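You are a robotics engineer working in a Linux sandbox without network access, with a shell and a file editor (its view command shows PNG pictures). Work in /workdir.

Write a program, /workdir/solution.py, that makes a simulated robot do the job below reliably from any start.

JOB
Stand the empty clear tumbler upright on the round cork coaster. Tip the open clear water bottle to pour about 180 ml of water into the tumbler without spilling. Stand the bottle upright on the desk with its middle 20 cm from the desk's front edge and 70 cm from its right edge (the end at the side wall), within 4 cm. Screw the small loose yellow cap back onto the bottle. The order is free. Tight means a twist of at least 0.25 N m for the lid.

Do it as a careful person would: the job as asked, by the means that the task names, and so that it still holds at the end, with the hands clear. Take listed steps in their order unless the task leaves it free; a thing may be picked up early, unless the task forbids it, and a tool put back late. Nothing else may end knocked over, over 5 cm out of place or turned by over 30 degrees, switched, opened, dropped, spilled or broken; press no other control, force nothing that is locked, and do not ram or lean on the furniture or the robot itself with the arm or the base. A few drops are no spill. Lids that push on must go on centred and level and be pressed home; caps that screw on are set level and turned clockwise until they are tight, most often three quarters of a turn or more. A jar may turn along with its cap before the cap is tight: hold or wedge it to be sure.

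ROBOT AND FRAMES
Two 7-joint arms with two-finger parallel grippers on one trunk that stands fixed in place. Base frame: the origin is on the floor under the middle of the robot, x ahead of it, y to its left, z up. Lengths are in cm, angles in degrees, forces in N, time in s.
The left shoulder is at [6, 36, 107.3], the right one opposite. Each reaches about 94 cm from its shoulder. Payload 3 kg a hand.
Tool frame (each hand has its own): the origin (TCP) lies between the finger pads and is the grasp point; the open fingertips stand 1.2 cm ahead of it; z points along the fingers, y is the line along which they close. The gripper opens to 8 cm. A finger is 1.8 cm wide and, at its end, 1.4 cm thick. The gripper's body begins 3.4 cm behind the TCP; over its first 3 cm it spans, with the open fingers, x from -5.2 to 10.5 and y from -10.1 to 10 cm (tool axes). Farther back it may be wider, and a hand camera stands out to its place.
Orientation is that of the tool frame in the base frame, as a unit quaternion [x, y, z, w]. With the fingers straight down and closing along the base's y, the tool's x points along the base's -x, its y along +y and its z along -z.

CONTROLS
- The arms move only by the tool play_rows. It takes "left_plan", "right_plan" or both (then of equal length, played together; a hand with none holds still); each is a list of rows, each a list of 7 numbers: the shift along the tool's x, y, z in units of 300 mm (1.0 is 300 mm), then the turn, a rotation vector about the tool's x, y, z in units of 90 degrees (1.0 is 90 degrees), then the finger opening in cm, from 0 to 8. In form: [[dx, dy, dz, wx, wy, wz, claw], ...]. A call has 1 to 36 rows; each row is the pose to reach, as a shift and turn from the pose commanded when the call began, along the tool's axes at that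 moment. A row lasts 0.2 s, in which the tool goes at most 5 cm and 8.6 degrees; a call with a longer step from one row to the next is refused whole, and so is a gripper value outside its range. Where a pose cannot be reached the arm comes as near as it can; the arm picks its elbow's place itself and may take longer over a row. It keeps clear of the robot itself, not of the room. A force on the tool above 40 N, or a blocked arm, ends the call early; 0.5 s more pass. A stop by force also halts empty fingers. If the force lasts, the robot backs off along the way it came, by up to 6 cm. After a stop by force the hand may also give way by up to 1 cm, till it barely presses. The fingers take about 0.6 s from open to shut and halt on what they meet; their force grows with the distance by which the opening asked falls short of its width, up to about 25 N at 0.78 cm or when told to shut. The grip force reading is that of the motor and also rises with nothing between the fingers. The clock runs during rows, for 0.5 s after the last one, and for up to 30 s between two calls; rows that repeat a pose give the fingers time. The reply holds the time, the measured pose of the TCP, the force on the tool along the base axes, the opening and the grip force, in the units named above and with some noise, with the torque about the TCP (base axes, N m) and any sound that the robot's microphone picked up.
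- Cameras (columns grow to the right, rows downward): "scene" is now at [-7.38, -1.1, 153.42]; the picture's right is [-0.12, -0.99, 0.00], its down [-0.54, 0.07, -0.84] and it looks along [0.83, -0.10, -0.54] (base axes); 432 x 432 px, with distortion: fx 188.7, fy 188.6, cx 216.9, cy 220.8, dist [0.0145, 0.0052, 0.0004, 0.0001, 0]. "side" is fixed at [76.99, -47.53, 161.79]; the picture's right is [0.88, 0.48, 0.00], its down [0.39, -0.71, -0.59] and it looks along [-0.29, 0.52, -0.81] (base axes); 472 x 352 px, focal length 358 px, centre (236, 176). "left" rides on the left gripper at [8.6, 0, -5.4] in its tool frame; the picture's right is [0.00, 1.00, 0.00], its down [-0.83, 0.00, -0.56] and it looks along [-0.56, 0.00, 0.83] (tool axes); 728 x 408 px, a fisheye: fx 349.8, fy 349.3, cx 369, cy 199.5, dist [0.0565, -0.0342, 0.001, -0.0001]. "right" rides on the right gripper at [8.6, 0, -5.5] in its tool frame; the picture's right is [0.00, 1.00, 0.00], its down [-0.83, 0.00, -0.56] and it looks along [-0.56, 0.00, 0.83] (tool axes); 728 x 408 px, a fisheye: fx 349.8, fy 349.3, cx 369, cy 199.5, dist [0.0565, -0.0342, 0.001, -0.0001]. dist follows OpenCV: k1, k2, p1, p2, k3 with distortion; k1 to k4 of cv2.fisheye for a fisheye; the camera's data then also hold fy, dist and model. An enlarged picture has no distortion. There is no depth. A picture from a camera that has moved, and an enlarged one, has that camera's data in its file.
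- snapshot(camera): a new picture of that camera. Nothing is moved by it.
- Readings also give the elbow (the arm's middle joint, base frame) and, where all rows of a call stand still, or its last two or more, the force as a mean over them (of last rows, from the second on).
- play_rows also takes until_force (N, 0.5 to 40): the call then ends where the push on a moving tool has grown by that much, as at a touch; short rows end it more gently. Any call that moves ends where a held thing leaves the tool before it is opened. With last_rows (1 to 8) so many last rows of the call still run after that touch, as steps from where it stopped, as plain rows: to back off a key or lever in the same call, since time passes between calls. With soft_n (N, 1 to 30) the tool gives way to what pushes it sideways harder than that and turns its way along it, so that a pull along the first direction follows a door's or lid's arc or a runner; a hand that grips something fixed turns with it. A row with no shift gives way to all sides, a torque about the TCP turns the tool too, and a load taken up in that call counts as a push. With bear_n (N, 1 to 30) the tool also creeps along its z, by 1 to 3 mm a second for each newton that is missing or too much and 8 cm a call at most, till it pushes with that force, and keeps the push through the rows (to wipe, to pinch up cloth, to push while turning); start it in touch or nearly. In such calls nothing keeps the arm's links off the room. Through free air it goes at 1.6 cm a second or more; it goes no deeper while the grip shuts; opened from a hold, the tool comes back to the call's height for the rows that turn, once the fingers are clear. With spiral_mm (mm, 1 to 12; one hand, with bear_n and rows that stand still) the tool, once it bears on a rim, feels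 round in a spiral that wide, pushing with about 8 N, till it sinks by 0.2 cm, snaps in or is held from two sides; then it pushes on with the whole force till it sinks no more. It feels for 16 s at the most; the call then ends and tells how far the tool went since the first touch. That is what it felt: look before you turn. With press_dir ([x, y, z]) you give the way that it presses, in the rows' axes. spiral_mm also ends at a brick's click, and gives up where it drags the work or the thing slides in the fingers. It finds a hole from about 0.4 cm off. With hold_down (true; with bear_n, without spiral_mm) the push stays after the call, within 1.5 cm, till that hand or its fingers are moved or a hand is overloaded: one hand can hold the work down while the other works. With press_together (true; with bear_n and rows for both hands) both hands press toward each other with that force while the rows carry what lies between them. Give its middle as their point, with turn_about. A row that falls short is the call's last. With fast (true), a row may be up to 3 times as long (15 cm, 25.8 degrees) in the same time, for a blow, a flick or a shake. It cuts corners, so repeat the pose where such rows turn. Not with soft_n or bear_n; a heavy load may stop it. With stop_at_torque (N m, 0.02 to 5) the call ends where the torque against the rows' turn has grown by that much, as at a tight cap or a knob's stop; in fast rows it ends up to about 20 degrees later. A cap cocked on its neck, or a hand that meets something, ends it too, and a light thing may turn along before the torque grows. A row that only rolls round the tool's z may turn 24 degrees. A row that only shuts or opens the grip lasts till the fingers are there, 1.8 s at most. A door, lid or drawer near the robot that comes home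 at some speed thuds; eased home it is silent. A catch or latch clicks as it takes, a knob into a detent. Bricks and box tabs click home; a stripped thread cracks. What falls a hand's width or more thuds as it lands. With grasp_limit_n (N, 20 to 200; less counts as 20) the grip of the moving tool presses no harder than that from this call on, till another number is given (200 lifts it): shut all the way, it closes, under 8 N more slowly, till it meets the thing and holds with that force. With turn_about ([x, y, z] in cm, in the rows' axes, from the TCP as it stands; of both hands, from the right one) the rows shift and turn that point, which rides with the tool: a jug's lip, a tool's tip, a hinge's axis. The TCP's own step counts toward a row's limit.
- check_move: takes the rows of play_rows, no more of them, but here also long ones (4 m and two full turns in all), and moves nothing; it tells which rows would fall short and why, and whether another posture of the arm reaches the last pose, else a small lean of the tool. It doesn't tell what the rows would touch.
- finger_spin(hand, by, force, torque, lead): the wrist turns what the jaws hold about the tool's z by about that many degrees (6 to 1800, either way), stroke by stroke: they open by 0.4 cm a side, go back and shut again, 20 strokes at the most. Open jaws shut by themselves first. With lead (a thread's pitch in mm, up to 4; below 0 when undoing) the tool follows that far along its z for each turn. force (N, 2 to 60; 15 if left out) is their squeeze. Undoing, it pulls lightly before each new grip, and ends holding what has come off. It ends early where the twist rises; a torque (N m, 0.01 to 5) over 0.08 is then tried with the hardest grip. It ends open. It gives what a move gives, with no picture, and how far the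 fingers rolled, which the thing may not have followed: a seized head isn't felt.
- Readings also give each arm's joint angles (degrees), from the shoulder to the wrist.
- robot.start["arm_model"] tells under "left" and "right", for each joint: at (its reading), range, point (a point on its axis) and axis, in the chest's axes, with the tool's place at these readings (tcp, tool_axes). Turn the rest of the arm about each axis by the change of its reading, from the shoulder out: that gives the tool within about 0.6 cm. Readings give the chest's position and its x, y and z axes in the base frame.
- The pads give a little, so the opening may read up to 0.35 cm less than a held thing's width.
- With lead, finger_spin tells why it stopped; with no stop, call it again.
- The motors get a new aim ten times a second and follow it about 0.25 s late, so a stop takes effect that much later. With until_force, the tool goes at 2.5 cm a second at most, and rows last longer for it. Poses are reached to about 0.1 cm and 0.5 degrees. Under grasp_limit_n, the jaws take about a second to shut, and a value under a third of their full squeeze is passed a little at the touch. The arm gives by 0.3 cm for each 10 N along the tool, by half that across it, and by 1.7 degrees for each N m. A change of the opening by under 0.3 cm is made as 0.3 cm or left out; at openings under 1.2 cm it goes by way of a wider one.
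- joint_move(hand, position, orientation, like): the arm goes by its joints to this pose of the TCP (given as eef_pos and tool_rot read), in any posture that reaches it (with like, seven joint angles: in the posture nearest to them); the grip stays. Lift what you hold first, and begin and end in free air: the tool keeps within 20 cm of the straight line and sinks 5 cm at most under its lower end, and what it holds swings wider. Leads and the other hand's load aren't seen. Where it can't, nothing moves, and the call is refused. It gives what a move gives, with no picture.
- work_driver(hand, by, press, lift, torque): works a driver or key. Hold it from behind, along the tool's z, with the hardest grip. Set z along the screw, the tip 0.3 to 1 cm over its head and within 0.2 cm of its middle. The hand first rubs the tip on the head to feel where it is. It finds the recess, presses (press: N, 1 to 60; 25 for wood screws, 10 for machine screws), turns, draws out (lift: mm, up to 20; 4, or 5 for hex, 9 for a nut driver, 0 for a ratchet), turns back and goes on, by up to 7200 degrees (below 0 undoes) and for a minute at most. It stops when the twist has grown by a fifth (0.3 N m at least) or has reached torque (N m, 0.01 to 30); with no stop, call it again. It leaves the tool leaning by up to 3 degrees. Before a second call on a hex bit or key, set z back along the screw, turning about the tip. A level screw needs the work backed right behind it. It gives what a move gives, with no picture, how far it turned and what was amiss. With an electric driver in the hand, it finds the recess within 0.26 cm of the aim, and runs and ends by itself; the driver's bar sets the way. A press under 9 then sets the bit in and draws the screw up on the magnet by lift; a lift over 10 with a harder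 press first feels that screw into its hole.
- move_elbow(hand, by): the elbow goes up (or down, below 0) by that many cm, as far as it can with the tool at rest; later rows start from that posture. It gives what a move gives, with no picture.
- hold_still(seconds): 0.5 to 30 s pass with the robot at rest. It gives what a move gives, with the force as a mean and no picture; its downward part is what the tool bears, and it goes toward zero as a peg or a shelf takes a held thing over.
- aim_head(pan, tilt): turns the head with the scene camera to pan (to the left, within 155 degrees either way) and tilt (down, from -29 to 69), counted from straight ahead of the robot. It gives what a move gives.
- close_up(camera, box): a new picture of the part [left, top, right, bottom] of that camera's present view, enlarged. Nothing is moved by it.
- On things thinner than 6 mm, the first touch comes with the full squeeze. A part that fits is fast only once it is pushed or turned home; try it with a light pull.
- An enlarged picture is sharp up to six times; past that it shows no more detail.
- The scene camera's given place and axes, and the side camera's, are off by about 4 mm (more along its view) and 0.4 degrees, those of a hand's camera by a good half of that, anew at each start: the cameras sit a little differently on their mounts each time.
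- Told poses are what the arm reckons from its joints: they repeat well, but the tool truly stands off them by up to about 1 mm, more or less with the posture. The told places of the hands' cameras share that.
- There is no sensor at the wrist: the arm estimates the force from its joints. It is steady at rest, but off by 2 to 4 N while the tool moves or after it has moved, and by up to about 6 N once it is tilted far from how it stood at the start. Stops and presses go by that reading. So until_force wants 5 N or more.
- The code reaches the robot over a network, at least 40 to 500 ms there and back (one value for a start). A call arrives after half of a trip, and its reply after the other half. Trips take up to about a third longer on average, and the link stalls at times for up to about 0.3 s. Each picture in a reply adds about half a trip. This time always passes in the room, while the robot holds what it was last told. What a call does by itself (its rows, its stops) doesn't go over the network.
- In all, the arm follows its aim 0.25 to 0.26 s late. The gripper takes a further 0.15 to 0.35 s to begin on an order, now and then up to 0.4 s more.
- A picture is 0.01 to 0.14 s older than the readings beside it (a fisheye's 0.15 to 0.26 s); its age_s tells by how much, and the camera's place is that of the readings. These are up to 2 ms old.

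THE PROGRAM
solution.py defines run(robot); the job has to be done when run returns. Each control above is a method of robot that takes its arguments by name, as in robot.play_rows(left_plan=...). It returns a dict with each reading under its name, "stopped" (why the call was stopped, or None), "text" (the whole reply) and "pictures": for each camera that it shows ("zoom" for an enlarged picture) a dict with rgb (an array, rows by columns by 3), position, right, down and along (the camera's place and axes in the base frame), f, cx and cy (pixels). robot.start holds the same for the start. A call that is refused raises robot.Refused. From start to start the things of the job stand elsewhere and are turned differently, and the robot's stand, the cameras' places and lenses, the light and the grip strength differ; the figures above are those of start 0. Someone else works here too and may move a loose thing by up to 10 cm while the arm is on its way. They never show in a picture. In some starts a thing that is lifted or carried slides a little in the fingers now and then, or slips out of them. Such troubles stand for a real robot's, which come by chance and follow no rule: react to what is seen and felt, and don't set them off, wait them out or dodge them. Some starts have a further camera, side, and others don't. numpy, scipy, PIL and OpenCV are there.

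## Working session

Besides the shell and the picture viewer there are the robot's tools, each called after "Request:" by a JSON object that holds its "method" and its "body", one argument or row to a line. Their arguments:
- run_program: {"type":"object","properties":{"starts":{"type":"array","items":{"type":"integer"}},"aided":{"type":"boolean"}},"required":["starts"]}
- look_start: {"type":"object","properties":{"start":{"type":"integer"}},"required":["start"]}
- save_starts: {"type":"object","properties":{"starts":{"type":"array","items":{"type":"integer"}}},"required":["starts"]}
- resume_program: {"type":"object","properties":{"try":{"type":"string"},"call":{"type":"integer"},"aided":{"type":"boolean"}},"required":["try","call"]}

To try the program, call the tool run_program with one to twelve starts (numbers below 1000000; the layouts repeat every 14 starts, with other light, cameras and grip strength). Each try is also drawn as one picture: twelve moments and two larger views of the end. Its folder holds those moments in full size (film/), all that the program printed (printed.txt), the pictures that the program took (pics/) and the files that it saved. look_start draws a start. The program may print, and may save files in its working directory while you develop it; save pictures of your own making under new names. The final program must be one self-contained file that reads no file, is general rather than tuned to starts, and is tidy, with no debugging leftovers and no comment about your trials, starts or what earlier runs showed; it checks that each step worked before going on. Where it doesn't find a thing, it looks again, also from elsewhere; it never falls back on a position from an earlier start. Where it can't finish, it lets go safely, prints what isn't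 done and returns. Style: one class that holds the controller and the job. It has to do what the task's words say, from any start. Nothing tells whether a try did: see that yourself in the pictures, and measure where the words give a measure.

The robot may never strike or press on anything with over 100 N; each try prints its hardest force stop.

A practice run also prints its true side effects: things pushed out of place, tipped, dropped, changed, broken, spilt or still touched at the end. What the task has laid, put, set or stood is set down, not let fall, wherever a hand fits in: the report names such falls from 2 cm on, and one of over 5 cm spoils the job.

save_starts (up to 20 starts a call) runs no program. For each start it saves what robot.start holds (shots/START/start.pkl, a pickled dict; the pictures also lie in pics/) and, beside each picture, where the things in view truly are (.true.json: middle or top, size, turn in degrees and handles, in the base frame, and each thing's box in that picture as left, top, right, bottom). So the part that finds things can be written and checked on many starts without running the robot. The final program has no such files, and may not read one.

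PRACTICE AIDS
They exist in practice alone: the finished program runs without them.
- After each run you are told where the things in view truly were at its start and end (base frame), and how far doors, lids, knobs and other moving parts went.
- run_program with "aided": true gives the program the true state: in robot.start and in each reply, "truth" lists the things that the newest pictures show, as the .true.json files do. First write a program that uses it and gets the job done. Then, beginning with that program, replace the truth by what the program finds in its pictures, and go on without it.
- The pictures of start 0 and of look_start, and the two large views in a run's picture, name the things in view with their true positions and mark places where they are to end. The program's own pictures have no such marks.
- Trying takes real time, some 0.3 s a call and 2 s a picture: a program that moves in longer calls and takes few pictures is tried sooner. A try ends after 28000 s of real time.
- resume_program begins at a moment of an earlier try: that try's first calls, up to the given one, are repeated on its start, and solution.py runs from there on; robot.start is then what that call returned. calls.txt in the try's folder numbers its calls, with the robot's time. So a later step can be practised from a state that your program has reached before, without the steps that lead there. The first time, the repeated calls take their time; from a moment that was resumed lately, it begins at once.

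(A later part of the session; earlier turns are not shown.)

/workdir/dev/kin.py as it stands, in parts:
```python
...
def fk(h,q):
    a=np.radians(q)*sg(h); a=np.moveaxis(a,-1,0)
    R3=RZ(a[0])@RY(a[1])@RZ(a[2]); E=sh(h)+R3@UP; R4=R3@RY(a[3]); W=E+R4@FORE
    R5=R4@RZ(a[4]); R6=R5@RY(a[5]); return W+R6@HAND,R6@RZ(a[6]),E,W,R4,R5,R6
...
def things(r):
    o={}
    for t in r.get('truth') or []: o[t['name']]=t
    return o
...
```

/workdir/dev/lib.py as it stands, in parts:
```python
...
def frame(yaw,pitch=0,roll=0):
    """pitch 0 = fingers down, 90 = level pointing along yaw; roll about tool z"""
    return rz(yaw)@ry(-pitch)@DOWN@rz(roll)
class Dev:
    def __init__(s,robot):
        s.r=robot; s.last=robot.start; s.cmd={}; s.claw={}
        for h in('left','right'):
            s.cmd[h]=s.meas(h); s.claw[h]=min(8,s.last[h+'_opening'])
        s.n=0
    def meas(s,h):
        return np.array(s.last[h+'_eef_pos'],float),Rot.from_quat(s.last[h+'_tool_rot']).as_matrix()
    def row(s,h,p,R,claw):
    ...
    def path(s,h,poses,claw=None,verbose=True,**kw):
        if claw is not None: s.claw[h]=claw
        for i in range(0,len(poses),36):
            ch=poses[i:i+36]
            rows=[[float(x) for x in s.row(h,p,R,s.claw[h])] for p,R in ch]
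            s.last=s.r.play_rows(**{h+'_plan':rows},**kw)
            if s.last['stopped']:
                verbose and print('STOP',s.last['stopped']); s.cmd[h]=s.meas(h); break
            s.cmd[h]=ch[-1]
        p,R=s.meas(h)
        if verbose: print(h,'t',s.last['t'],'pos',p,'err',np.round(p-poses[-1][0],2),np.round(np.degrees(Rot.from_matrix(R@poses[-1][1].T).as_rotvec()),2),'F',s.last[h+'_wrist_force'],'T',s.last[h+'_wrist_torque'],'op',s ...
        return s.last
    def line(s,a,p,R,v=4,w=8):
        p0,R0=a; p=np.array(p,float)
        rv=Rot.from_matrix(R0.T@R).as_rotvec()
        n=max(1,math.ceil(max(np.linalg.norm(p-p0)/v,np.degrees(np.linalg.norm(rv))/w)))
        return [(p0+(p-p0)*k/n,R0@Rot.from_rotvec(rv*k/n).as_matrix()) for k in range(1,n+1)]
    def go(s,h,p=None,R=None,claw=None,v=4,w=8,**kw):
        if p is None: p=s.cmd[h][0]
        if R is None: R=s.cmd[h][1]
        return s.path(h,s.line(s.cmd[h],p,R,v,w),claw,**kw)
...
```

```bash
cd /workdir
cat > dev/track.py <<'E'
import sys; sys.path.insert(0,'/workdir/dev')
from kin import *
np.set_printoptions(precision=1,suppress=True,linewidth=200)
def jac(h,q):
    p,R=fk(h,q)[:2]; J=np.zeros((6,7))
    for i in range(7):
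        dq=q.copy(); dq[i]+=1e-3; p2,R2=fk(h,dq)[:2]
        J[:3,i]=(p2-p)/1e-3; J[3:,i]=Rot.from_matrix(R2@R.T).as_rotvec()/1e-3*30
    return p,R,J
def track(h,q,p,R,W=np.ones(7),bias=None):
    p0,R0=fk(h,q)[:2]
    for P,RR in Dev.line(None,(p0,R0),p,R,2,4):
        for it in range(3):
            pp,Rr,J=jac(h,q); e=np.r_[P-pp,Rot.from_matrix(RR@Rr.T).as_rotvec()*30]
            q=q+W*(J.T@np.linalg.solve((J*W)@J.T+1e-5*np.eye(6),e))
    return q
L=[[-102.4, 29.7, 111.4, 138.4, 139.0, 32.0, 6.6],[-52.8, 52.5, 46.5, 133.2, 128.1, 58.7, -17.7],[-38.2, 59.8, 46.6, 113.8, 134.8, 51.0, -16.8],[-40.8, 55.3, 50.2, 116.4, 137.0, 48.8, -15.9],[-20.2, 67.0, 46.0, 81.8, 135.1, 35.6, -7.6],[-11.0, 60.1, 32.1, 82.8, 140.1, 41.9, -58.6],[-20.5, 67.3, 46.4, 81.7, 135.1, 35.6, -8.1]]
Rr=[[11.9, -17.8, 8.7, 133.4, 2.9, 64.2, 18.9],[6.2, 9.1, 2.9, 133.7, 10.8, 18.1, -21.0],[3.0, 25.7, 7.2, 132.5, 14.6, 2.4, -25.7],[4.3, 21.2, 5.7, 133.5, 13.8, 6.0, -24.4],[30.1, 50.7, -6.0, 79.9, 4.7, 29.8, 3.4],[30.2, 42.5, -6.3, 80.0, 3.6, 37.8, 3.8],[-5.9, 33.8, 31.4, 107.4, 20.4, 17.4, -61.4],[-5.6, 41.2, 31.5, 106.3, 19.7, 12.1, -64.0]]
if __name__=='__main__':
  for h,S in(('left',L),('right',Rr),('right',[Rr[0],[-65.4, -29.6, 80.1, 164.6, -19.0, -29.5, 47.5]])):
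    for a,b in zip(S,S[1:]):
        q=track(h,np.array(a),*fk(h,np.array(b))[:2]); print(h,np.array(b),q-b)
E
python3 dev/track.py
```

```text
left [-52.8  52.5  46.5 133.2 128.1  58.7 -17.7] [ 0.6 -0.5 -0.5  0.1  0.2  0.5  0.4]
left [-38.2  59.8  46.6 113.8 134.8  51.  -16.8] [-0.4  0.4  0.5 -0.1 -0.2 -0.4 -0.4]
left [-40.8  55.3  50.2 116.4 137.   48.8 -15.9] [ 0.4 -0.4 -0.4  0.1  0.1  0.3  0.3]
left [-20.2  67.   46.   81.8 135.1  35.6  -7.6] [-0.5  0.5  0.8 -0.1 -0.3 -0.4 -0.5]
left [-11.   60.1  32.1  82.8 140.1  41.9 -58.6] [ 0.3 -0.2 -0.5  0.1  0.2  0.2  0.2]
left [-20.5  67.3  46.4  81.7 135.1  35.6  -8.1] [ 0.  -0.  -0.1  0.   0.   0.   0. ]
right [  6.2   9.1   2.9 133.7  10.8  18.1 -21. ] [ 0.3 -0.  -0.3 -0.   0.1  0.  -0.1]
right [  3.   25.7   7.2 132.5  14.6   2.4 -25.7] [ 0.3 -0.  -0.2 -0.   0.7  0.  -0.6]
right [  4.3  21.2   5.7 133.5  13.8   6.  -24.4] [ 0.2 -0.  -0.1 -0.   0.2  0.  -0.2]
right [30.1 50.7 -6.  79.9  4.7 29.8  3.4] [ 0.6  0.1 -0.7 -0.   1.   0.  -0.5]
right [30.2 42.5 -6.3 80.   3.6 37.8  3.8] [ 0.3  0.  -0.5 -0.   0.5  0.  -0.2]
right [ -5.9  33.8  31.4 107.4  20.4  17.4 -61.4] [ 0.4 -0.1 -0.4 -0.   0.6  0.1 -0.4]
right [ -5.6  41.2  31.5 106.3  19.7  12.1 -64. ] [ 0.2 -0.1 -0.2 -0.   0.4  0.  -0.3]
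right [-65.4 -29.6  80.1 164.6 -19.  -29.5  47.5] [-0.8 -1.7 -0.3 -0.3 -3.7 -0.5  3.8]
```

```bash
cd /workdir; cat > solution.py <<'E'
import sys,os
sys.path.insert(0,'/workdir/dev')
from lib import *
from kin import *
np.set_printoptions(precision=2,suppress=True,linewidth=200)
def extra(r): return [l for l in r['text'].split('\n') if not l.startswith(('left_','right_','right joints','chest','head','t:','stopped in'))]
def brief(r):
    t=things(r); return [[t[k].get(x) for x in ('centre','tilt','foot_top_z')] for k in ('lid','water bottle') if k in t]
def run(robot):
    d=Dev(robot); d.claw['left']=0; d.claw['right']=0
    Z=np.array([0,0,1.]); S=np.array([66,-8,0])
    robot.snapshot(camera='right')
    for dx,dy,tilt in ((0.15,0,0),(0.25,0,0),(-0.25,0,0),(0,0.25,0),(0,-.25,0),(0,0,5),(0,0,10),(0.4,0,0),(0,0.4,0),(0,0.6,0)):
        R=frame(20,tilt); o=R[:,0]*dx+R[:,1]*dy-R[:,2]*1.8
        d.go('right',S+o+Z*97,R,verbose=False)
        a=brief(d.last)
        r=d.go('right',S+o+Z*95.2,v=.15,until_force=6,verbose=False)
        print(dx,dy,tilt,'from',a[0],'z %.2f'%(r['right_eef_pos'][2]-o[2]),r['right_wrist_force'],brief(r),extra(r))
        r=d.go('right',S+o+Z*97,v=.5,verbose=False)
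E
```

```text
(no output)
```

Request:
{"method": "resume_program", "body": {
  "try": "runs/007_start0",
  "call": 88,
  "aided": true
}}

```text
start 0: the program ran to its end; ended at 172 s after 31 calls; force stops 0; side effects: bottle is still touched; bottle/cap is still touched; picture: runs/011_start0/film.png
truly, at the start (base frame, cm): tumbler middle [62.1, -23.7, 79.6], turned -44.0 degrees; coaster top [76.8, 1.3, 75.6], turned -92.0 degrees; water bottle middle [71.5, 17.8, 85.6], turned -5.0 degrees; desk top [100.5, 3.0, 75.0], turned -90.0 degrees; lid middle [67.2, 8.0, 75.6], turned -90.0 degrees
truly, at the end (base frame, cm): tumbler middle [77.1, 0.9, 80.2], turned -44.0 degrees; coaster top [76.8, 1.3, 75.6], turned -92.0 degrees; water bottle middle [65.9, -8.0, 85.7], turned -20.0 degrees; desk top [100.5, 3.0, 75.0], turned -90.0 degrees; lid middle [65.7, -7.5, 98.0], turned -52.0 degrees; coaster middle [76.8, 1.3, 75.3], turned -92.0 degrees; pen middle [90.2, -9.0, 75.5], turned -20.0 degrees; eraser crumb middle [83.7, 9.0, 75.1], turned -23.0 degrees; pencil middle [92.2, -15.0, 75.4], turned -8.0 degrees; index card middle [98.0, 6.0, 75.0], its own corners [[93.9, 12.1, 75.0], [94.5, -0.5, 75.0], [102.1, -0.1, 75.0], [101.5, 12.5, 75.0]], 100% lying open; desk right drawer middle [80.5, -34.8, 63.3], slid to 0.0 (shut 0.0, open 38.0)
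truly, parts that move: desk right drawer slides from 0 (shut) to 380 (open) mm: 0 at the start, 0 to 0 on the way, 0 at the end
0.15 0 0 from [[65.8, -8.0, 98.0], 0, [97.4, 98.7]] z 95.89 [-1.9, 0.6, 0.3] [[[65.8, -8.0, 96.9], 0, [96.3, 97.6]], [[65.9, -8.0, 85.7], 0, [75.0, 96.3]]] []
0.25 0 0 from [[65.6, -8.2, 98.1], 1, [97.4, 98.8]] z 95.95 [-3.0, 0.7, 1.1] [[[65.6, -8.2, 97.0], 1, [96.3, 97.7]], [[65.9, -8.0, 85.7], 0, [75.0, 96.3]]] []
-0.25 0 0 from [[66.1, -8.0, 98.0], 0, [97.4, 98.7]] z 95.92 [-2.5, -0.1, 3.0] [[[66.1, -7.9, 97.0], 0, [96.3, 97.6]], [[65.9, -8.0, 85.7], 0, [75.0, 96.3]]] []
0 0.25 0 from [[65.8, -7.9, 98.1], 0, [97.4, 98.7]] z 95.93 [-3.1, 0.3, 1.4] [[[65.8, -7.9, 97.0], 0, [96.3, 97.6]], [[65.9, -8.0, 85.7], 0, [75.0, 96.3]]] []
0 -0.25 0 from [[66.0, -8.3, 98.0], 0, [97.4, 98.7]] z 95.95 [-1.3, -0.4, 1.7] [[[66.0, -8.2, 97.0], 0, [96.3, 97.6]], [[65.9, -8.0, 85.7], 0, [75.0, 96.3]]] []
0 0 5 from [[65.8, -8.1, 97.9], 5, [97.1, 98.7]] z 95.40 [-1.3, 0.9, 3.0] [[[65.8, -8.1, 96.4], 5, [95.6, 97.2]], [[65.9, -8.0, 85.7], 1, [75.0, 96.4]]] []
0 0 10 from [[65.6, -8.1, 98.0], 9, [97.1, 99.0]] z 95.60 [-0.9, 1.4, -2.8] [[[65.7, -8.1, 96.6], 8, [95.7, 97.5]], [[65.9, -8.0, 85.7], 1, [75.0, 96.5]]] []
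0.4 0 0 from [[65.4, -8.2, 98.2], 1, [97.5, 98.9]] z 95.99 [-0.8, 0.6, 0.9] [[[65.5, -8.2, 97.0], 1, [96.3, 97.7]], [[65.9, -8.0, 85.7], 1, [75.0, 96.4]]] []
0 0.4 0 from [[65.7, -7.7, 98.0], 2, [97.3, 98.8]] z 95.99 [-3.3, 1.2, 2.1] [[[65.7, -7.7, 97.0], 2, [96.3, 97.7]], [[65.9, -8.0, 85.7], 1, [75.0, 96.4]]] []
0 0.6 0 from [[65.6, -7.5, 98.0], 2, [97.3, 98.7]] z 96.01 [-2.8, -0.5, 3.4] [[[65.7, -7.5, 97.0], 2, [96.3, 97.7]], [[65.9, -8.0, 85.7], 1, [75.0, 96.4]]] []
```

```bash
cd /workdir; cut -c1-260 $(ls -d runs/* | tail -1)/printed.txt | head -4
```

```text
0.15 0 0 from [[65.8, -8.0, 98.0], 0, [97.4, 98.7]] z 95.89 [-1.9, 0.6, 0.3] [[[65.8, -8.0, 96.9], 0, [96.3, 97.6]], [[65.9, -8.0, 85.7], 0, [75.0, 96.3]]] []
0.25 0 0 from [[65.6, -8.2, 98.1], 1, [97.4, 98.8]] z 95.95 [-3.0, 0.7, 1.1] [[[65.6, -8.2, 97.0], 1, [96.3, 97.7]], [[65.9, -8.0, 85.7], 0, [75.0, 96.3]]] []
-0.25 0 0 from [[66.1, -8.0, 98.0], 0, [97.4, 98.7]] z 95.92 [-2.5, -0.1, 3.0] [[[66.1, -7.9, 97.0], 0, [96.3, 97.6]], [[65.9, -8.0, 85.7], 0, [75.0, 96.3]]] []
0 0.25 0 from [[65.8, -7.9, 98.1], 0, [97.4, 98.7]] z 95.93 [-3.1, 0.3, 1.4] [[[65.8, -7.9, 97.0], 0, [96.3, 97.6]], [[65.9, -8.0, 85.7], 0, [75.0, 96.3]]] []
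```

```bash
cd /workdir; cat > solution.py <<'E'
import sys,os
sys.path.insert(0,'/workdir/dev')
from lib import *
from kin import *
np.set_printoptions(precision=2,suppress=True,linewidth=200)
def extra(r): return [l for l in r['text'].split('\n') if not l.startswith(('left_','right_','right joints','chest','head','t:'))]
def brief(r):
    t=things(r); return [[t[k].get(x) for x in ('centre','tilt','foot_top_z')] for k in ('lid','water bottle') if k in t]
def run(robot):
    d=Dev(robot); d.claw['left']=0; d.claw['right']=0
    Z=np.array([0,0,1.]); S=np.array([66,-8,0])
    robot.snapshot(camera='right')
    for dx,dy,tilt in ((0,0,0),(0.15,0,0),(-0.3,0,0),(0,0.25,0),(0,-.3,0),(0.4,0,0),(0,0.4,0)):
        R=frame(20,tilt); o=R[:,0]*dx+R[:,1]*dy-R[:,2]*1.8
        d.go('right',S+o+Z*96.8,R,verbose=False)
        a=brief(d.last); t0=d.last['t']
        r=d.last=robot.play_rows(right_plan=[[0,0,0,0,0,0,0]]*5,bear_n=8,spiral_mm=5)
        d.cmd['right']=d.meas('right')
        print(dx,dy,tilt,'from',a[0],'dt %.1f'%(r['t']-t0),np.array(r['right_eef_pos'])+R[:,2]*1.8,r['right_wrist_force'],brief(r),extra(r))
        r=d.go('right',d.cmd['right'][0]+Z*1.3,v=.5,verbose=False)
E
```

```text
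(no output)
```

Request:
{"method": "resume_program", "body": {
  "try": "runs/007_start0",
  "call": 88,
  "aided": true
}}

```text
start 0: the program ran to its end; ended at 242 s after 22 calls; force stops 0; side effects: bottle is still touched; bottle/cap is still touched; picture: runs/012_start0/film.png
truly, at the start (base frame, cm): tumbler middle [62.1, -23.7, 79.6], turned -44.0 degrees; coaster top [76.8, 1.3, 75.6], turned -92.0 degrees; water bottle middle [71.5, 17.8, 85.6], turned -5.0 degrees; desk top [100.5, 3.0, 75.0], turned -90.0 degrees; lid middle [67.2, 8.0, 75.6], turned -90.0 degrees
truly, at the end (base frame, cm): tumbler middle [77.1, 0.9, 80.2], turned -44.0 degrees; coaster top [76.8, 1.3, 75.6], turned -92.0 degrees; water bottle middle [66.1, -8.2, 86.1], turned -17.0 degrees; desk top [100.5, 3.0, 75.0], turned -90.0 degrees; lid middle [66.3, -8.1, 96.7], turned -55.0 degrees; coaster middle [76.8, 1.3, 75.3], turned -92.0 degrees; pen middle [90.2, -9.0, 75.5], turned -20.0 degrees; eraser crumb middle [83.7, 9.0, 75.1], turned -23.0 degrees; pencil middle [92.2, -15.0, 75.4], turned -8.0 degrees; index card middle [98.0, 6.0, 75.0], its own corners [[93.9, 12.1, 75.0], [94.5, -0.5, 75.0], [102.1, -0.1, 75.0], [101.5, 12.5, 75.0]], 100% lying open; desk right drawer middle [80.5, -34.8, 63.3], slid to 0.0 (shut 0.0, open 38.0)
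truly, parts that move: desk right drawer slides from 0 (shut) to 380 (open) mm: 0 at the start, 0 to 0 on the way, 0 at the end
0 0 0 from [[65.9, -8.0, 97.8], 0, [97.2, 98.5]] dt 18.1 [66.54 -8.08 95.3 ] [-7.9, 4.7, 6.8] [[[66.4, -8.1, 96.3], 1, [95.6, 97.0]], [[66.1, -8.1, 85.7], 1, [75.0, 96.4]]] ['the right tool went since the first touch: [0.5, -0.14, 0.02]']
0.15 0 0 from [[65.7, -8.3, 97.4], 1, [96.7, 98.1]] dt 8.1 [66.23 -8.13 95.33] [-3.3, 1.5, -1.4] [[[66.1, -8.2, 96.3], 1, [95.6, 97.0]], [[66.0, -8.1, 85.7], 1, [75.0, 96.4]]] ['the right tool went since the first touch: [0.36, 0.05, -0.66]', 'stopped in row 5 (right hand): it sank and bears again, or is held from two sides; the commanded pose is now the measured one']
-0.3 0 0 from [[66.1, -7.9, 97.8], 1, [97.1, 98.5]] dt 10.1 [66.06 -8.16 95.31] [-0.5, 0.7, 1.2] [[[65.9, -8.2, 96.3], 1, [95.6, 97.0]], [[65.9, -8.1, 85.7], 1, [75.0, 96.4]]] ['the right tool went since the first touch: [-0.31, -0.29, -0.66]', 'stopped in row 5 (right hand): it sank and bears again, or is held from two sides; the commanded pose is now the measured one']
0 0.25 0 from [[65.8, -7.8, 97.8], 1, [97.1, 98.5]] dt 14.3 [66.04 -8.2  95.32] [-2.9, 1.2, 2.2] [[[65.9, -8.2, 96.3], 1, [95.6, 97.0]], [[65.9, -8.1, 85.7], 1, [75.0, 96.4]]] ['the right tool went since the first touch: [0.08, -0.47, -0.64]', 'stopped in row 5 (right hand): it sank and bears again, or is held from two sides; the commanded pose is now the measured one']
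0 -0.3 0 from [[66.0, -8.4, 97.8], 1, [97.1, 98.5]] dt 18.1 [66.66 -8.32 95.32] [-5.6, 6.9, 5.3] [[[66.5, -8.4, 96.4], 2, [95.6, 97.1]], [[66.2, -8.1, 85.7], 2, [74.9, 96.5]]] ['the right tool went since the first touch: [0.53, -0.11, 0.0]']
0.4 0 0 from [[65.6, -8.4, 96.9], 1, [96.2, 97.5]] dt 17.5 [66.26 -8.4  95.31] [-5.5, 8.2, 7.2] [[[66.1, -8.4, 96.3], 1, [95.7, 97.0]], [[66.0, -8.3, 85.7], 1, [75.0, 96.4]]] ['the right tool went since the first touch: [0.48, -0.13, 0.0]']
0 0.4 0 from [[65.9, -8.1, 96.9], 0, [96.2, 97.5]] dt 17.5 [66.56 -7.98 95.3 ] [-7.1, 4.9, 7.8] [[[66.4, -8.0, 96.3], 1, [95.6, 97.0]], [[66.2, -8.0, 85.7], 1, [75.0, 96.4]]] ['the right tool went since the first touch: [0.5, -0.06, 0.02]']
```

```bash
cd /workdir
mkdir -p src; cat > src/a_head.py <<'E'
"""Stand the tumbler on the coaster, pour 180 ml into it, cap the bottle and stand it at its place.

The right hand moves the tumbler, watches the pour, fits the cap and carries the closed bottle.
The left hand pours and holds the bottle against the twist. Things are found with the hand
cameras, and every move is first rehearsed on a model of the arms.

Units are cm, degrees and ml. A pose is [x, y, z, yaw, pitch, roll]: pitch 0 points the fingers
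down, pitch 90 points them level toward yaw, and roll turns about the fingers.
"""
import itertools
import math

import cv2
import numpy as np
from scipy.spatial.transform import Rotation

# The job
POUR_ML = 180.0
GOAL_FROM_FRONT, GOAL_FROM_RIGHT, GOAL_TOLERANCE = 20.0, 70.0, 4.0
TIGHT_TORQUE = 0.38

# The things: heights count from each thing's foot
DESK_TOP = 75.0
COASTER_RADIUS, COASTER_HEIGHT = 5.0, 0.6
CAP_RADIUS, CAP_HEIGHT = 1.6, 1.32
RIM_RADIUS, TUMBLER_HEIGHT = 3.82, 9.2
TUMBLER_INSIDE = np.array([[1.1, 3.25], [9.2, 3.68]])  # height, radius
BOTTLE_RADIUS, BOTTLE_HEIGHT, MOUTH_RADIUS = 3.2, 21.3, 1.1
BOTTLE_INSIDE = np.array([[0.15, 2.6], [1.0, 3.12], [13.6, 3.12], [15, 2.9], [19.3, 1.15], [21.3, 1.1]])
LABEL_LOW, LABEL_HIGH = 6.25, 11.1
COLLAR_RADIUS, COLLAR_LOW, COLLAR_HIGH = 1.6, 19.85, 20.2  # the yellow band under the thread
CAP_SEATED, CAP_TIGHT = 20.65, 20.38  # the cap's lower edge on the neck
THREAD_PITCH_MM = 3.2
OUTLINES = {  # stacked cylinders: radius, top
    "tumbler": [(4.0, TUMBLER_HEIGHT)],
    "bottle": [(3.25, 16.5), (2.3, 19.0), (1.7, 21.8)],
    "cap": [(CAP_RADIUS, CAP_HEIGHT)],
    "coaster": [(COASTER_RADIUS, COASTER_HEIGHT)],
}

# The handling
CAMERA_IN_TOOL, CAMERA_LEAN = np.array([8.6, 0.0, -5.45]), 34.0
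FINGERTIP = 1.2
CARRY_HEIGHT = 2.2
RIM_GRIP_DEPTH = 1.3
BOTTLE_GRIP_HEIGHT, BOTTLE_GRIP_SHORT = 8.0, 0.4
CLUTTER_FROM_FRONT, CLUTTER_HEIGHT = 48.0, 25.0  # the back of the desk is kept clear of
SIDE_GRIP_POSE = np.array([66.0, 32.0, 118.0, -45.0, 90.0, 180.0])
SIDE_GRIP_POSTURE = np.array([-80.0, 30.0, 90.0, 125.0, 135.0, 30.0, 20.0])
ATTEMPTS = 5

UP = np.array([0.0, 0.0, 1.0])
OTHER = {"left": "right", "right": "left"}


class Setback(Exception):
    """A step did not work out and has to be tried again from a safe state."""


def turn_of(pose):
    """Rotation matrices of one or more poses."""
    pose = np.asarray(pose, float)
    angles = pose[..., 3:].reshape(-1, 3) * [1, -1, 1] + [0, 180, 0]
    return Rotation.from_euler("ZYZ", angles, degrees=True).as_matrix().reshape(pose.shape[:-1] + (3, 3))


def pose_with(point, in_tool, yaw, pitch, roll=0.0):
    """The pose that brings a point which rides with the tool to the given point."""
    pose = np.array([0.0, 0.0, 0.0, yaw, pitch, roll])
    pose[:3] = point - turn_of(pose) @ np.asarray(in_tool, float)
    return pose


def shifted(pose, shift):
    return pose + np.concatenate([shift, np.zeros(3)])


def heading(yaw):
    return np.array([math.cos(math.radians(yaw)), math.sin(math.radians(yaw)), 0.0])


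def circle(count):
    angle = np.arange(count) * 2 * math.pi / count
    return np.stack([np.cos(angle), np.sin(angle), np.zeros(count)], axis=1)


def apart(a, b):
    """Distance along the desk."""
    return np.linalg.norm(np.asarray(a)[..., :2] - np.asarray(b)[..., :2], axis=-1)


def hand_balls(opening):
    """The gripper, its camera and the wrist as rows of x, y, z, radius; the four finger balls come first."""
    balls = [(0, side * (opening / 2 + out), z, radius)
             for side in (-1, 1) for out, z, radius in ((0.7, 0.2, 1.0), (1.1, -2.0, 1.4))]
    balls += [(5.3 * x, 10.2 * y, z, 0) for x, y, _ in circle(16) for z in (-3.4, -7.0, -10.0)]
    balls += [(x, y, -3.4, 0) for x in (-2.5, 2.5) for y in (-5.5, -2, 2, 5.5)]
    balls += [(x, y, z, 0) for x in (7.0, 11.0) for y in (-1.5, 1.5) for z in (-4.0, -8.0)]
    balls += [(0, -5.2, -8, 4.6), (0, 5.2, -8, 4.6), (9, 0, -6.2, 2.0), (0, 0, -13.5, 5.0),
              (4.5, 0, -13.0, 4.2), (0, 0, -20.7, 5.8)]
    return np.array(balls, float)


def thing_balls(name):
    """An upright thing as rows of x, y, z, radius, about the middle of its foot."""
    radius, height = OUTLINES[name][0][0], OUTLINES[name][-1][1]
    balls = [(*(radius * point), 0) for point in circle(10)]
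    for z in np.arange(radius, height, 2.5):
        balls.append((0, 0, z, next(r for r, top in OUTLINES[name] if z <= top)))
    return np.array(balls, float)


def tumbler_volume(level):
    """Water in the tumbler when its surface stands that high over the foot."""
    floor, low = TUMBLER_INSIDE[0]
    high = np.interp(level, *TUMBLER_INSIDE.T)
    return math.pi * max(level - floor, 0.0) * (low * low + low * high + high * high) / 3


def bottle_capacity(tilt):
    """The most water that stays in the bottle at that tilt."""
    z = np.linspace(BOTTLE_INSIDE[0, 0], BOTTLE_HEIGHT, 200)
    radius = np.interp(z, *BOTTLE_INSIDE.T)
    surface = np.clip((MOUTH_RADIUS - (BOTTLE_HEIGHT - z) / math.tan(math.radians(tilt))) / radius, -1, 1)
    area = radius ** 2 * (np.arccos(surface) - surface * np.sqrt(1 - surface ** 2))
    return float(area.sum() * (z[1] - z[0]))

E
cat > src/c_control.py <<'E'

class PouringJob:
    """The controller of the two arms and the job that they do."""

    def __init__(self, robot):
        self.robot = robot
        self.state = robot.start
        self.random = np.random.default_rng(0)
        self.arm = {hand: self.arm_geometry(hand) for hand in OTHER}
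        self.pose = {hand: np.array([*self.state[hand + "_eef_pos"], 0.0, 0.0, 0.0]) for hand in OTHER}
        self.commanded = {hand: self.measured(hand) for hand in OTHER}
        self.claw = {hand: 8.0 for hand in OTHER}
        self.load = {hand: None for hand in OTHER}  # name, and foot and axes in the tool frame
        self.place = {}  # the middle of the foot of each thing that stands on the desk
        self.front = self.goal = None
        self.poured = 0.0
        self.cap_is_tight = False

    # Model of the arms

    def arm_geometry(self, hand):
        """Joints of an arm in the base frame, and the balls that stand for its forearm."""
        model = self.state["arm_model"][hand]
        chest, axes = np.array(self.state["chest position"]), np.array(self.state["chest axes"])
        points, spin = chest + np.array(model["point"]) @ axes, np.array(model["axis"]) @ axes
        spin /= np.linalg.norm(spin, axis=1, keepdims=True)
        limits = np.array(model["range"], float)
        limits[3, 0] = 27.0  # the elbow is straight there
        elbow, wrist = points[3], points[4]
        housing = spin[5] * (1 if hand == "right" else -1)
        back = (elbow - wrist) / np.linalg.norm(elbow - wrist)
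        forearm = [(*(wrist + back * b + housing * h), radius) for b, h, radius in
                   ((0, 0, 6), (0, 7.5, 5.5), (9, 7.5, 4.5), (17, 4, 5.5), (25, 0, 7), (39, 0, 9))]
        return {"at": np.array(model["at"]), "points": points, "spin": spin, "limits": limits,
                "tcp": chest + np.array(model["tcp"]) @ axes,
                "axes": self.measured(hand)[1], "forearm": np.array(forearm)}

    def kinematics(self, hand, joints):
        """For rows of joint angles: the TCP, the tool's axes, the Jacobian and the forearm's balls."""
        arm = self.arm[hand]
        turn, shift = np.tile(np.eye(3), (len(joints), 1, 1)), np.zeros((len(joints), 3))
        points, spins, forearm = [], [], None
        for i, (point, spin) in enumerate(zip(arm["points"], arm["spin"])):
            points.append(turn @ point + shift)
            spins.append(turn @ spin)
            turn = turn @ Rotation.from_rotvec(np.outer(joints[:, i] - arm["at"][i], spin), degrees=True).as_matrix()
            shift = points[-1] - turn @ point
            if i == 4:
                forearm = arm["forearm"][:, :3] @ turn.swapaxes(1, 2) + shift[:, None]
        tcp = turn @ arm["tcp"] + shift
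        points, spins = np.stack(points, 1), np.stack(spins, 1)
        jacobian = np.concatenate([np.cross(spins, tcp[:, None] - points), 30 * spins], axis=2).swapaxes(1, 2)
        return tcp, turn @ arm["axes"], jacobian, forearm

    def follow(self, hand, joints, poses, rounds=2):
        """Joint angles that reach the poses with the least motion, as the arm itself does, and what they miss by."""
        goal, limits = turn_of(poses), self.arm[hand]["limits"]
        for remaining in range(rounds, -1, -1):
            tcp, axes, jacobian, _ = self.kinematics(hand, joints)
            error = np.hstack([poses[:, :3] - tcp, 30 * Rotation.from_matrix(goal @ axes.swapaxes(1, 2)).as_rotvec()])
            if not remaining:
                return joints, np.linalg.norm(error, axis=1)
            gain = np.linalg.solve(jacobian @ jacobian.swapaxes(1, 2) + 0.3 * np.eye(6), error[..., None])
            step = np.degrees(jacobian.swapaxes(1, 2) @ gain)[..., 0]
            step /= np.maximum(1, np.abs(step).max(axis=1, keepdims=True) / 15)
            joints = np.clip(joints + step, limits[:, 0], limits[:, 1])

    def body(self, hand, joints, load, opening):
        """Centres and radii of the balls of a hand, its forearm and, last, its load."""
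        tcp, axes, _, forearm = self.kinematics(hand, joints)
        own = hand_balls(opening)
        centres = [own[:, :3] @ axes.swapaxes(1, 2) + tcp[:, None], forearm]
        radii = [own[:, 3], self.arm[hand]["forearm"][:, 3]]
        if load:
            name, foot, thing_axes = load
            balls = thing_balls(name)
            centres.append((balls[:, :3] @ thing_axes.T + foot) @ axes.swapaxes(1, 2) + tcp[:, None])
            radii.append(balls[:, 3])
        return np.concatenate(centres, axis=1), np.concatenate(radii), len(own) + forearm.shape[1]

    def arm_balls(self, hand, joints=None, load=None):
        """The solid balls of an arm, by default as it stands, for the other arm to keep clear of."""
        joints = self.joints(hand) if joints is None else joints
        centres, radii, _ = self.body(hand, joints[None], load or self.load[hand], self.claw[hand])
        return np.column_stack([centres[0], radii])[radii > 0]

    def clearance(self, centres, radii, own, things, other_arm):
        """The least gap of each body to the desk, the things on it and the other arm."""
        x, y, z = centres[..., 0], centres[..., 1], centres[..., 2] - DESK_TOP
        desk = np.hypot(np.maximum(self.front - x, 0), np.maximum(z, 0)) - radii
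        back = np.maximum(self.front + CLUTTER_FROM_FRONT - x, z - CLUTTER_HEIGHT) - radii
        gaps = [desk[:, 4:own].min(axis=1) + 0.3, back.min(axis=1) + 2]
        for name, foot in things.items():
            beside = np.hypot(x - foot[0], y - foot[1])
            for radius, top in OUTLINES[name]:
                over = z + DESK_TOP - foot[2] - top
                gaps.append((np.maximum(beside - radius, over * (3 if top < 2 else 1)) - radii).min(axis=1))
        solid = radii > 0
        between = np.linalg.norm(centres[:, solid, None] - other_arm[:, :3], axis=3)
        gaps.append((between - radii[solid, None] - other_arm[:, 3]).min(axis=(1, 2)) - 2)
        return np.min(gaps, axis=0)

    def rehearse(self, hand, paths, ignore=(), jump=True, joints=None, load=None, opening=None, other_arm=None):
        """Costs of candidate paths (infinite where one does not work) and the joint angles at their ends.

        With jump, the way to a path's first pose only settles the posture and is not checked.
        """
        paths = np.asarray(paths, float)
        count, limits = len(paths), self.arm[hand]["limits"]
        joints = np.broadcast_to(self.joints(hand) if joints is None else joints, (count, 7))
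        load = load or self.load[hand]
        opening = self.claw[hand] if opening is None else opening
        other_arm = self.arm_balls(OTHER[hand]) if other_arm is None else other_arm
        things = {name: foot for name, foot in self.place.items() if name not in ignore}
        start = np.broadcast_to(self.pose[hand], (count, 6)) if jump is not None else paths[:, 0]
        if isinstance(jump, np.ndarray):
            start = np.broadcast_to(jump, (count, 6))
        cost, margin, gap = np.zeros(count), np.full(count, np.inf), np.full(count, np.inf)
        for leg in range(paths.shape[1]):
            way = paths[:, leg] - start
            checked = leg > 0 or jump is False
            size = max(np.linalg.norm(way[:, :3], axis=1).max() / 2.5, np.abs(way[:, 3:]).sum(axis=1).max() / 8)
            steps = max(1, math.ceil(size if checked else size / 2))
            for step in range(1, steps + 1):
                joints, miss = self.follow(hand, joints, start + way * step / steps, 2 if step < steps else 4)
                if checked or step == steps:
                    cost[miss > 0.4] = np.inf
                    margin = np.minimum(margin, np.minimum(joints - limits[:, 0], limits[:, 1] - joints).min(axis=1))
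                    gap = np.minimum(gap, self.clearance(*self.body(hand, joints, load, opening), things, other_arm))
            start = paths[:, leg]
        cost += 2 * (np.maximum(25 - margin, 0) / 20) ** 2 + 3 * (np.maximum(4 - gap, 0) / 3.5) ** 2
        cost[(margin < 3) | (gap < 0.4)] = np.inf
        return cost, joints

    # Moves

    def measured(self, hand):
        return np.array(self.state[hand + "_eef_pos"]), Rotation.from_quat(self.state[hand + "_tool_rot"]).as_matrix()

    def joints(self, hand):
        return np.array(self.state[hand + "_joint angles"])

    def resume_from_reading(self, hand):
        """Take over the pose in which the robot itself has left a hand."""
        position, axes = self.commanded[hand] = self.measured(hand)
        pose = self.pose[hand] = np.concatenate([position, self.pose[hand][3:]])
        if pose[4] == 0:
            pose[3] += Rotation.from_matrix(axes @ turn_of(pose).T).as_rotvec(degrees=True)[2]

    def play(self, hand, poses, **options):
        """Run through the poses in one call; tells why it was stopped, if it was."""
        poses = np.asarray(poses, float)
        position, axes = self.commanded[hand]
        shifts = (poses[:, :3] - position) @ axes / 30
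        turns = Rotation.from_matrix(axes.T @ turn_of(poses)).as_rotvec(degrees=True) / 90
        rows = np.column_stack([shifts, turns, np.full(len(poses), self.claw[hand])])
        self.state = self.robot.play_rows(**{hand + "_plan": rows.tolist()}, **options)
        position, axes = self.measured(hand)
        poses = np.vstack([self.pose[hand], poses])
        errors = Rotation.from_matrix(axes @ turn_of(poses).swapaxes(1, 2)).as_rotvec()
        misses = np.linalg.norm(poses[:, :3] - position, axis=1) + 20 * np.linalg.norm(errors, axis=1)
        stopped = self.state["stopped"] or ("the arm fell short" if misses[-1] > 1.5 else None)
        if stopped or "bear_n" in options:
            self.pose[hand] = poses[np.argmin(misses)]
            self.resume_from_reading(hand)
        else:
            # Readings jitter and commands drift: the belief lies between the two.
            self.pose[hand] = poses[-1]
            self.commanded[hand] = (poses[-1, :3] + 0.4 * (position - poses[-1, :3]),
                                    Rotation.from_rotvec(0.4 * errors[-1]).as_matrix() @ turn_of(poses[-1]))
        return stopped

    def move(self, hand, goal, speed=15.0, turn_rate=26.0):
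        """A straight, eased move."""
        start = self.pose[hand]
        way = goal - start
        count = max(2, math.ceil(5 * max(np.linalg.norm(way[:3]) / speed, np.abs(way[3:]).sum() / turn_rate)))
        parts = math.ceil(count / 36)
        time = np.linspace(0, 1, math.ceil(count / parts) + 1)[1:]
        for part in range(parts):
            stopped = self.play(hand, start + np.outer((part + time * time * (3 - 2 * time)) / parts, way))
            if stopped:
                raise Setback(stopped)

    def feel(self, hand, goal, speed=2.0, force=6.0):
        """A slow move that ends at a touch; tells whether there was one."""
        start = self.pose[hand]
        count = min(36, max(2, math.ceil(5 * np.linalg.norm((goal - start)[:3]) / speed)))
        return bool(self.play(hand, np.linspace(start, goal, count + 1)[1:], until_force=force))

    def feel_down(self, hand, height, speed=1.5):
        """Lower the TCP toward a height; an early touch counts only if it is felt twice. Tells the height left."""
        goal, before = self.pose[hand].copy(), np.inf
        goal[2] = height
        while self.feel(hand, goal, speed):
            left = self.pose[hand][2] - height
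            if left < 0.6 or before - left < 0.3:
                break
            before = left
        return self.pose[hand][2] - height

    def travel(self, hand, goal, ignore=(), speed=15.0, climb=25.0):
        """Go to a pose by the cheapest clear way, no more than climb above its ends."""
        start = self.pose[hand]
        top = max(start[2], goal[2])
        paths = [[start, start, goal]]
        for height in top + np.linspace(0, climb, 6):
            paths.append([shifted(end, UP * (height - end[2])) for end in (start, goal)] + [goal])
        for count in (0, 150, 400):
            for _ in range(count):
                vias = [start + (goal - start) * share for share in np.sort(self.random.uniform(-0.3, 1.3, 2)).clip(0, 1)]
                spread = self.random.uniform(3, 16)
                for via in vias:
                    via[:2] += self.random.normal(0, spread, 2)
                    via[2] += self.random.uniform(0, climb) * self.random.integers(2)
                    via[3] += self.random.normal(0, spread)
                paths.append(vias + [goal])
            cost, _ = self.rehearse(hand, paths, ignore, jump=False)
            least = self.rehearse(hand, [[start]], ignore)[0][0], self.rehearse(hand, [[goal]], ignore)[0][0]
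            if cost.min() < sum(least) + 1 and np.isfinite(cost.min()):
                break
        if not np.isfinite(cost.min()):
            raise Setback(f"the {hand} hand finds no clear way")
        legs = np.diff(np.array([[start] + path for path in paths]), axis=1)
        for pose in paths[np.argmin(cost + np.linalg.norm(legs[..., :3], axis=2).sum(axis=1) / 30)]:
            if np.abs(pose - self.pose[hand]).max() > 0.02:
                self.move(hand, pose, speed)

    def set_claw(self, hand, opening):
        """Open or shut the fingers and wait for them; tells the opening that they reach."""
        self.claw[hand] = opening
        self.state = self.robot.play_rows(**{hand + "_plan": [[0, 0, 0, 0, 0, 0, opening]] * 5})
        return self.state[hand + "_opening"]

E
```

```text
(no output)
```

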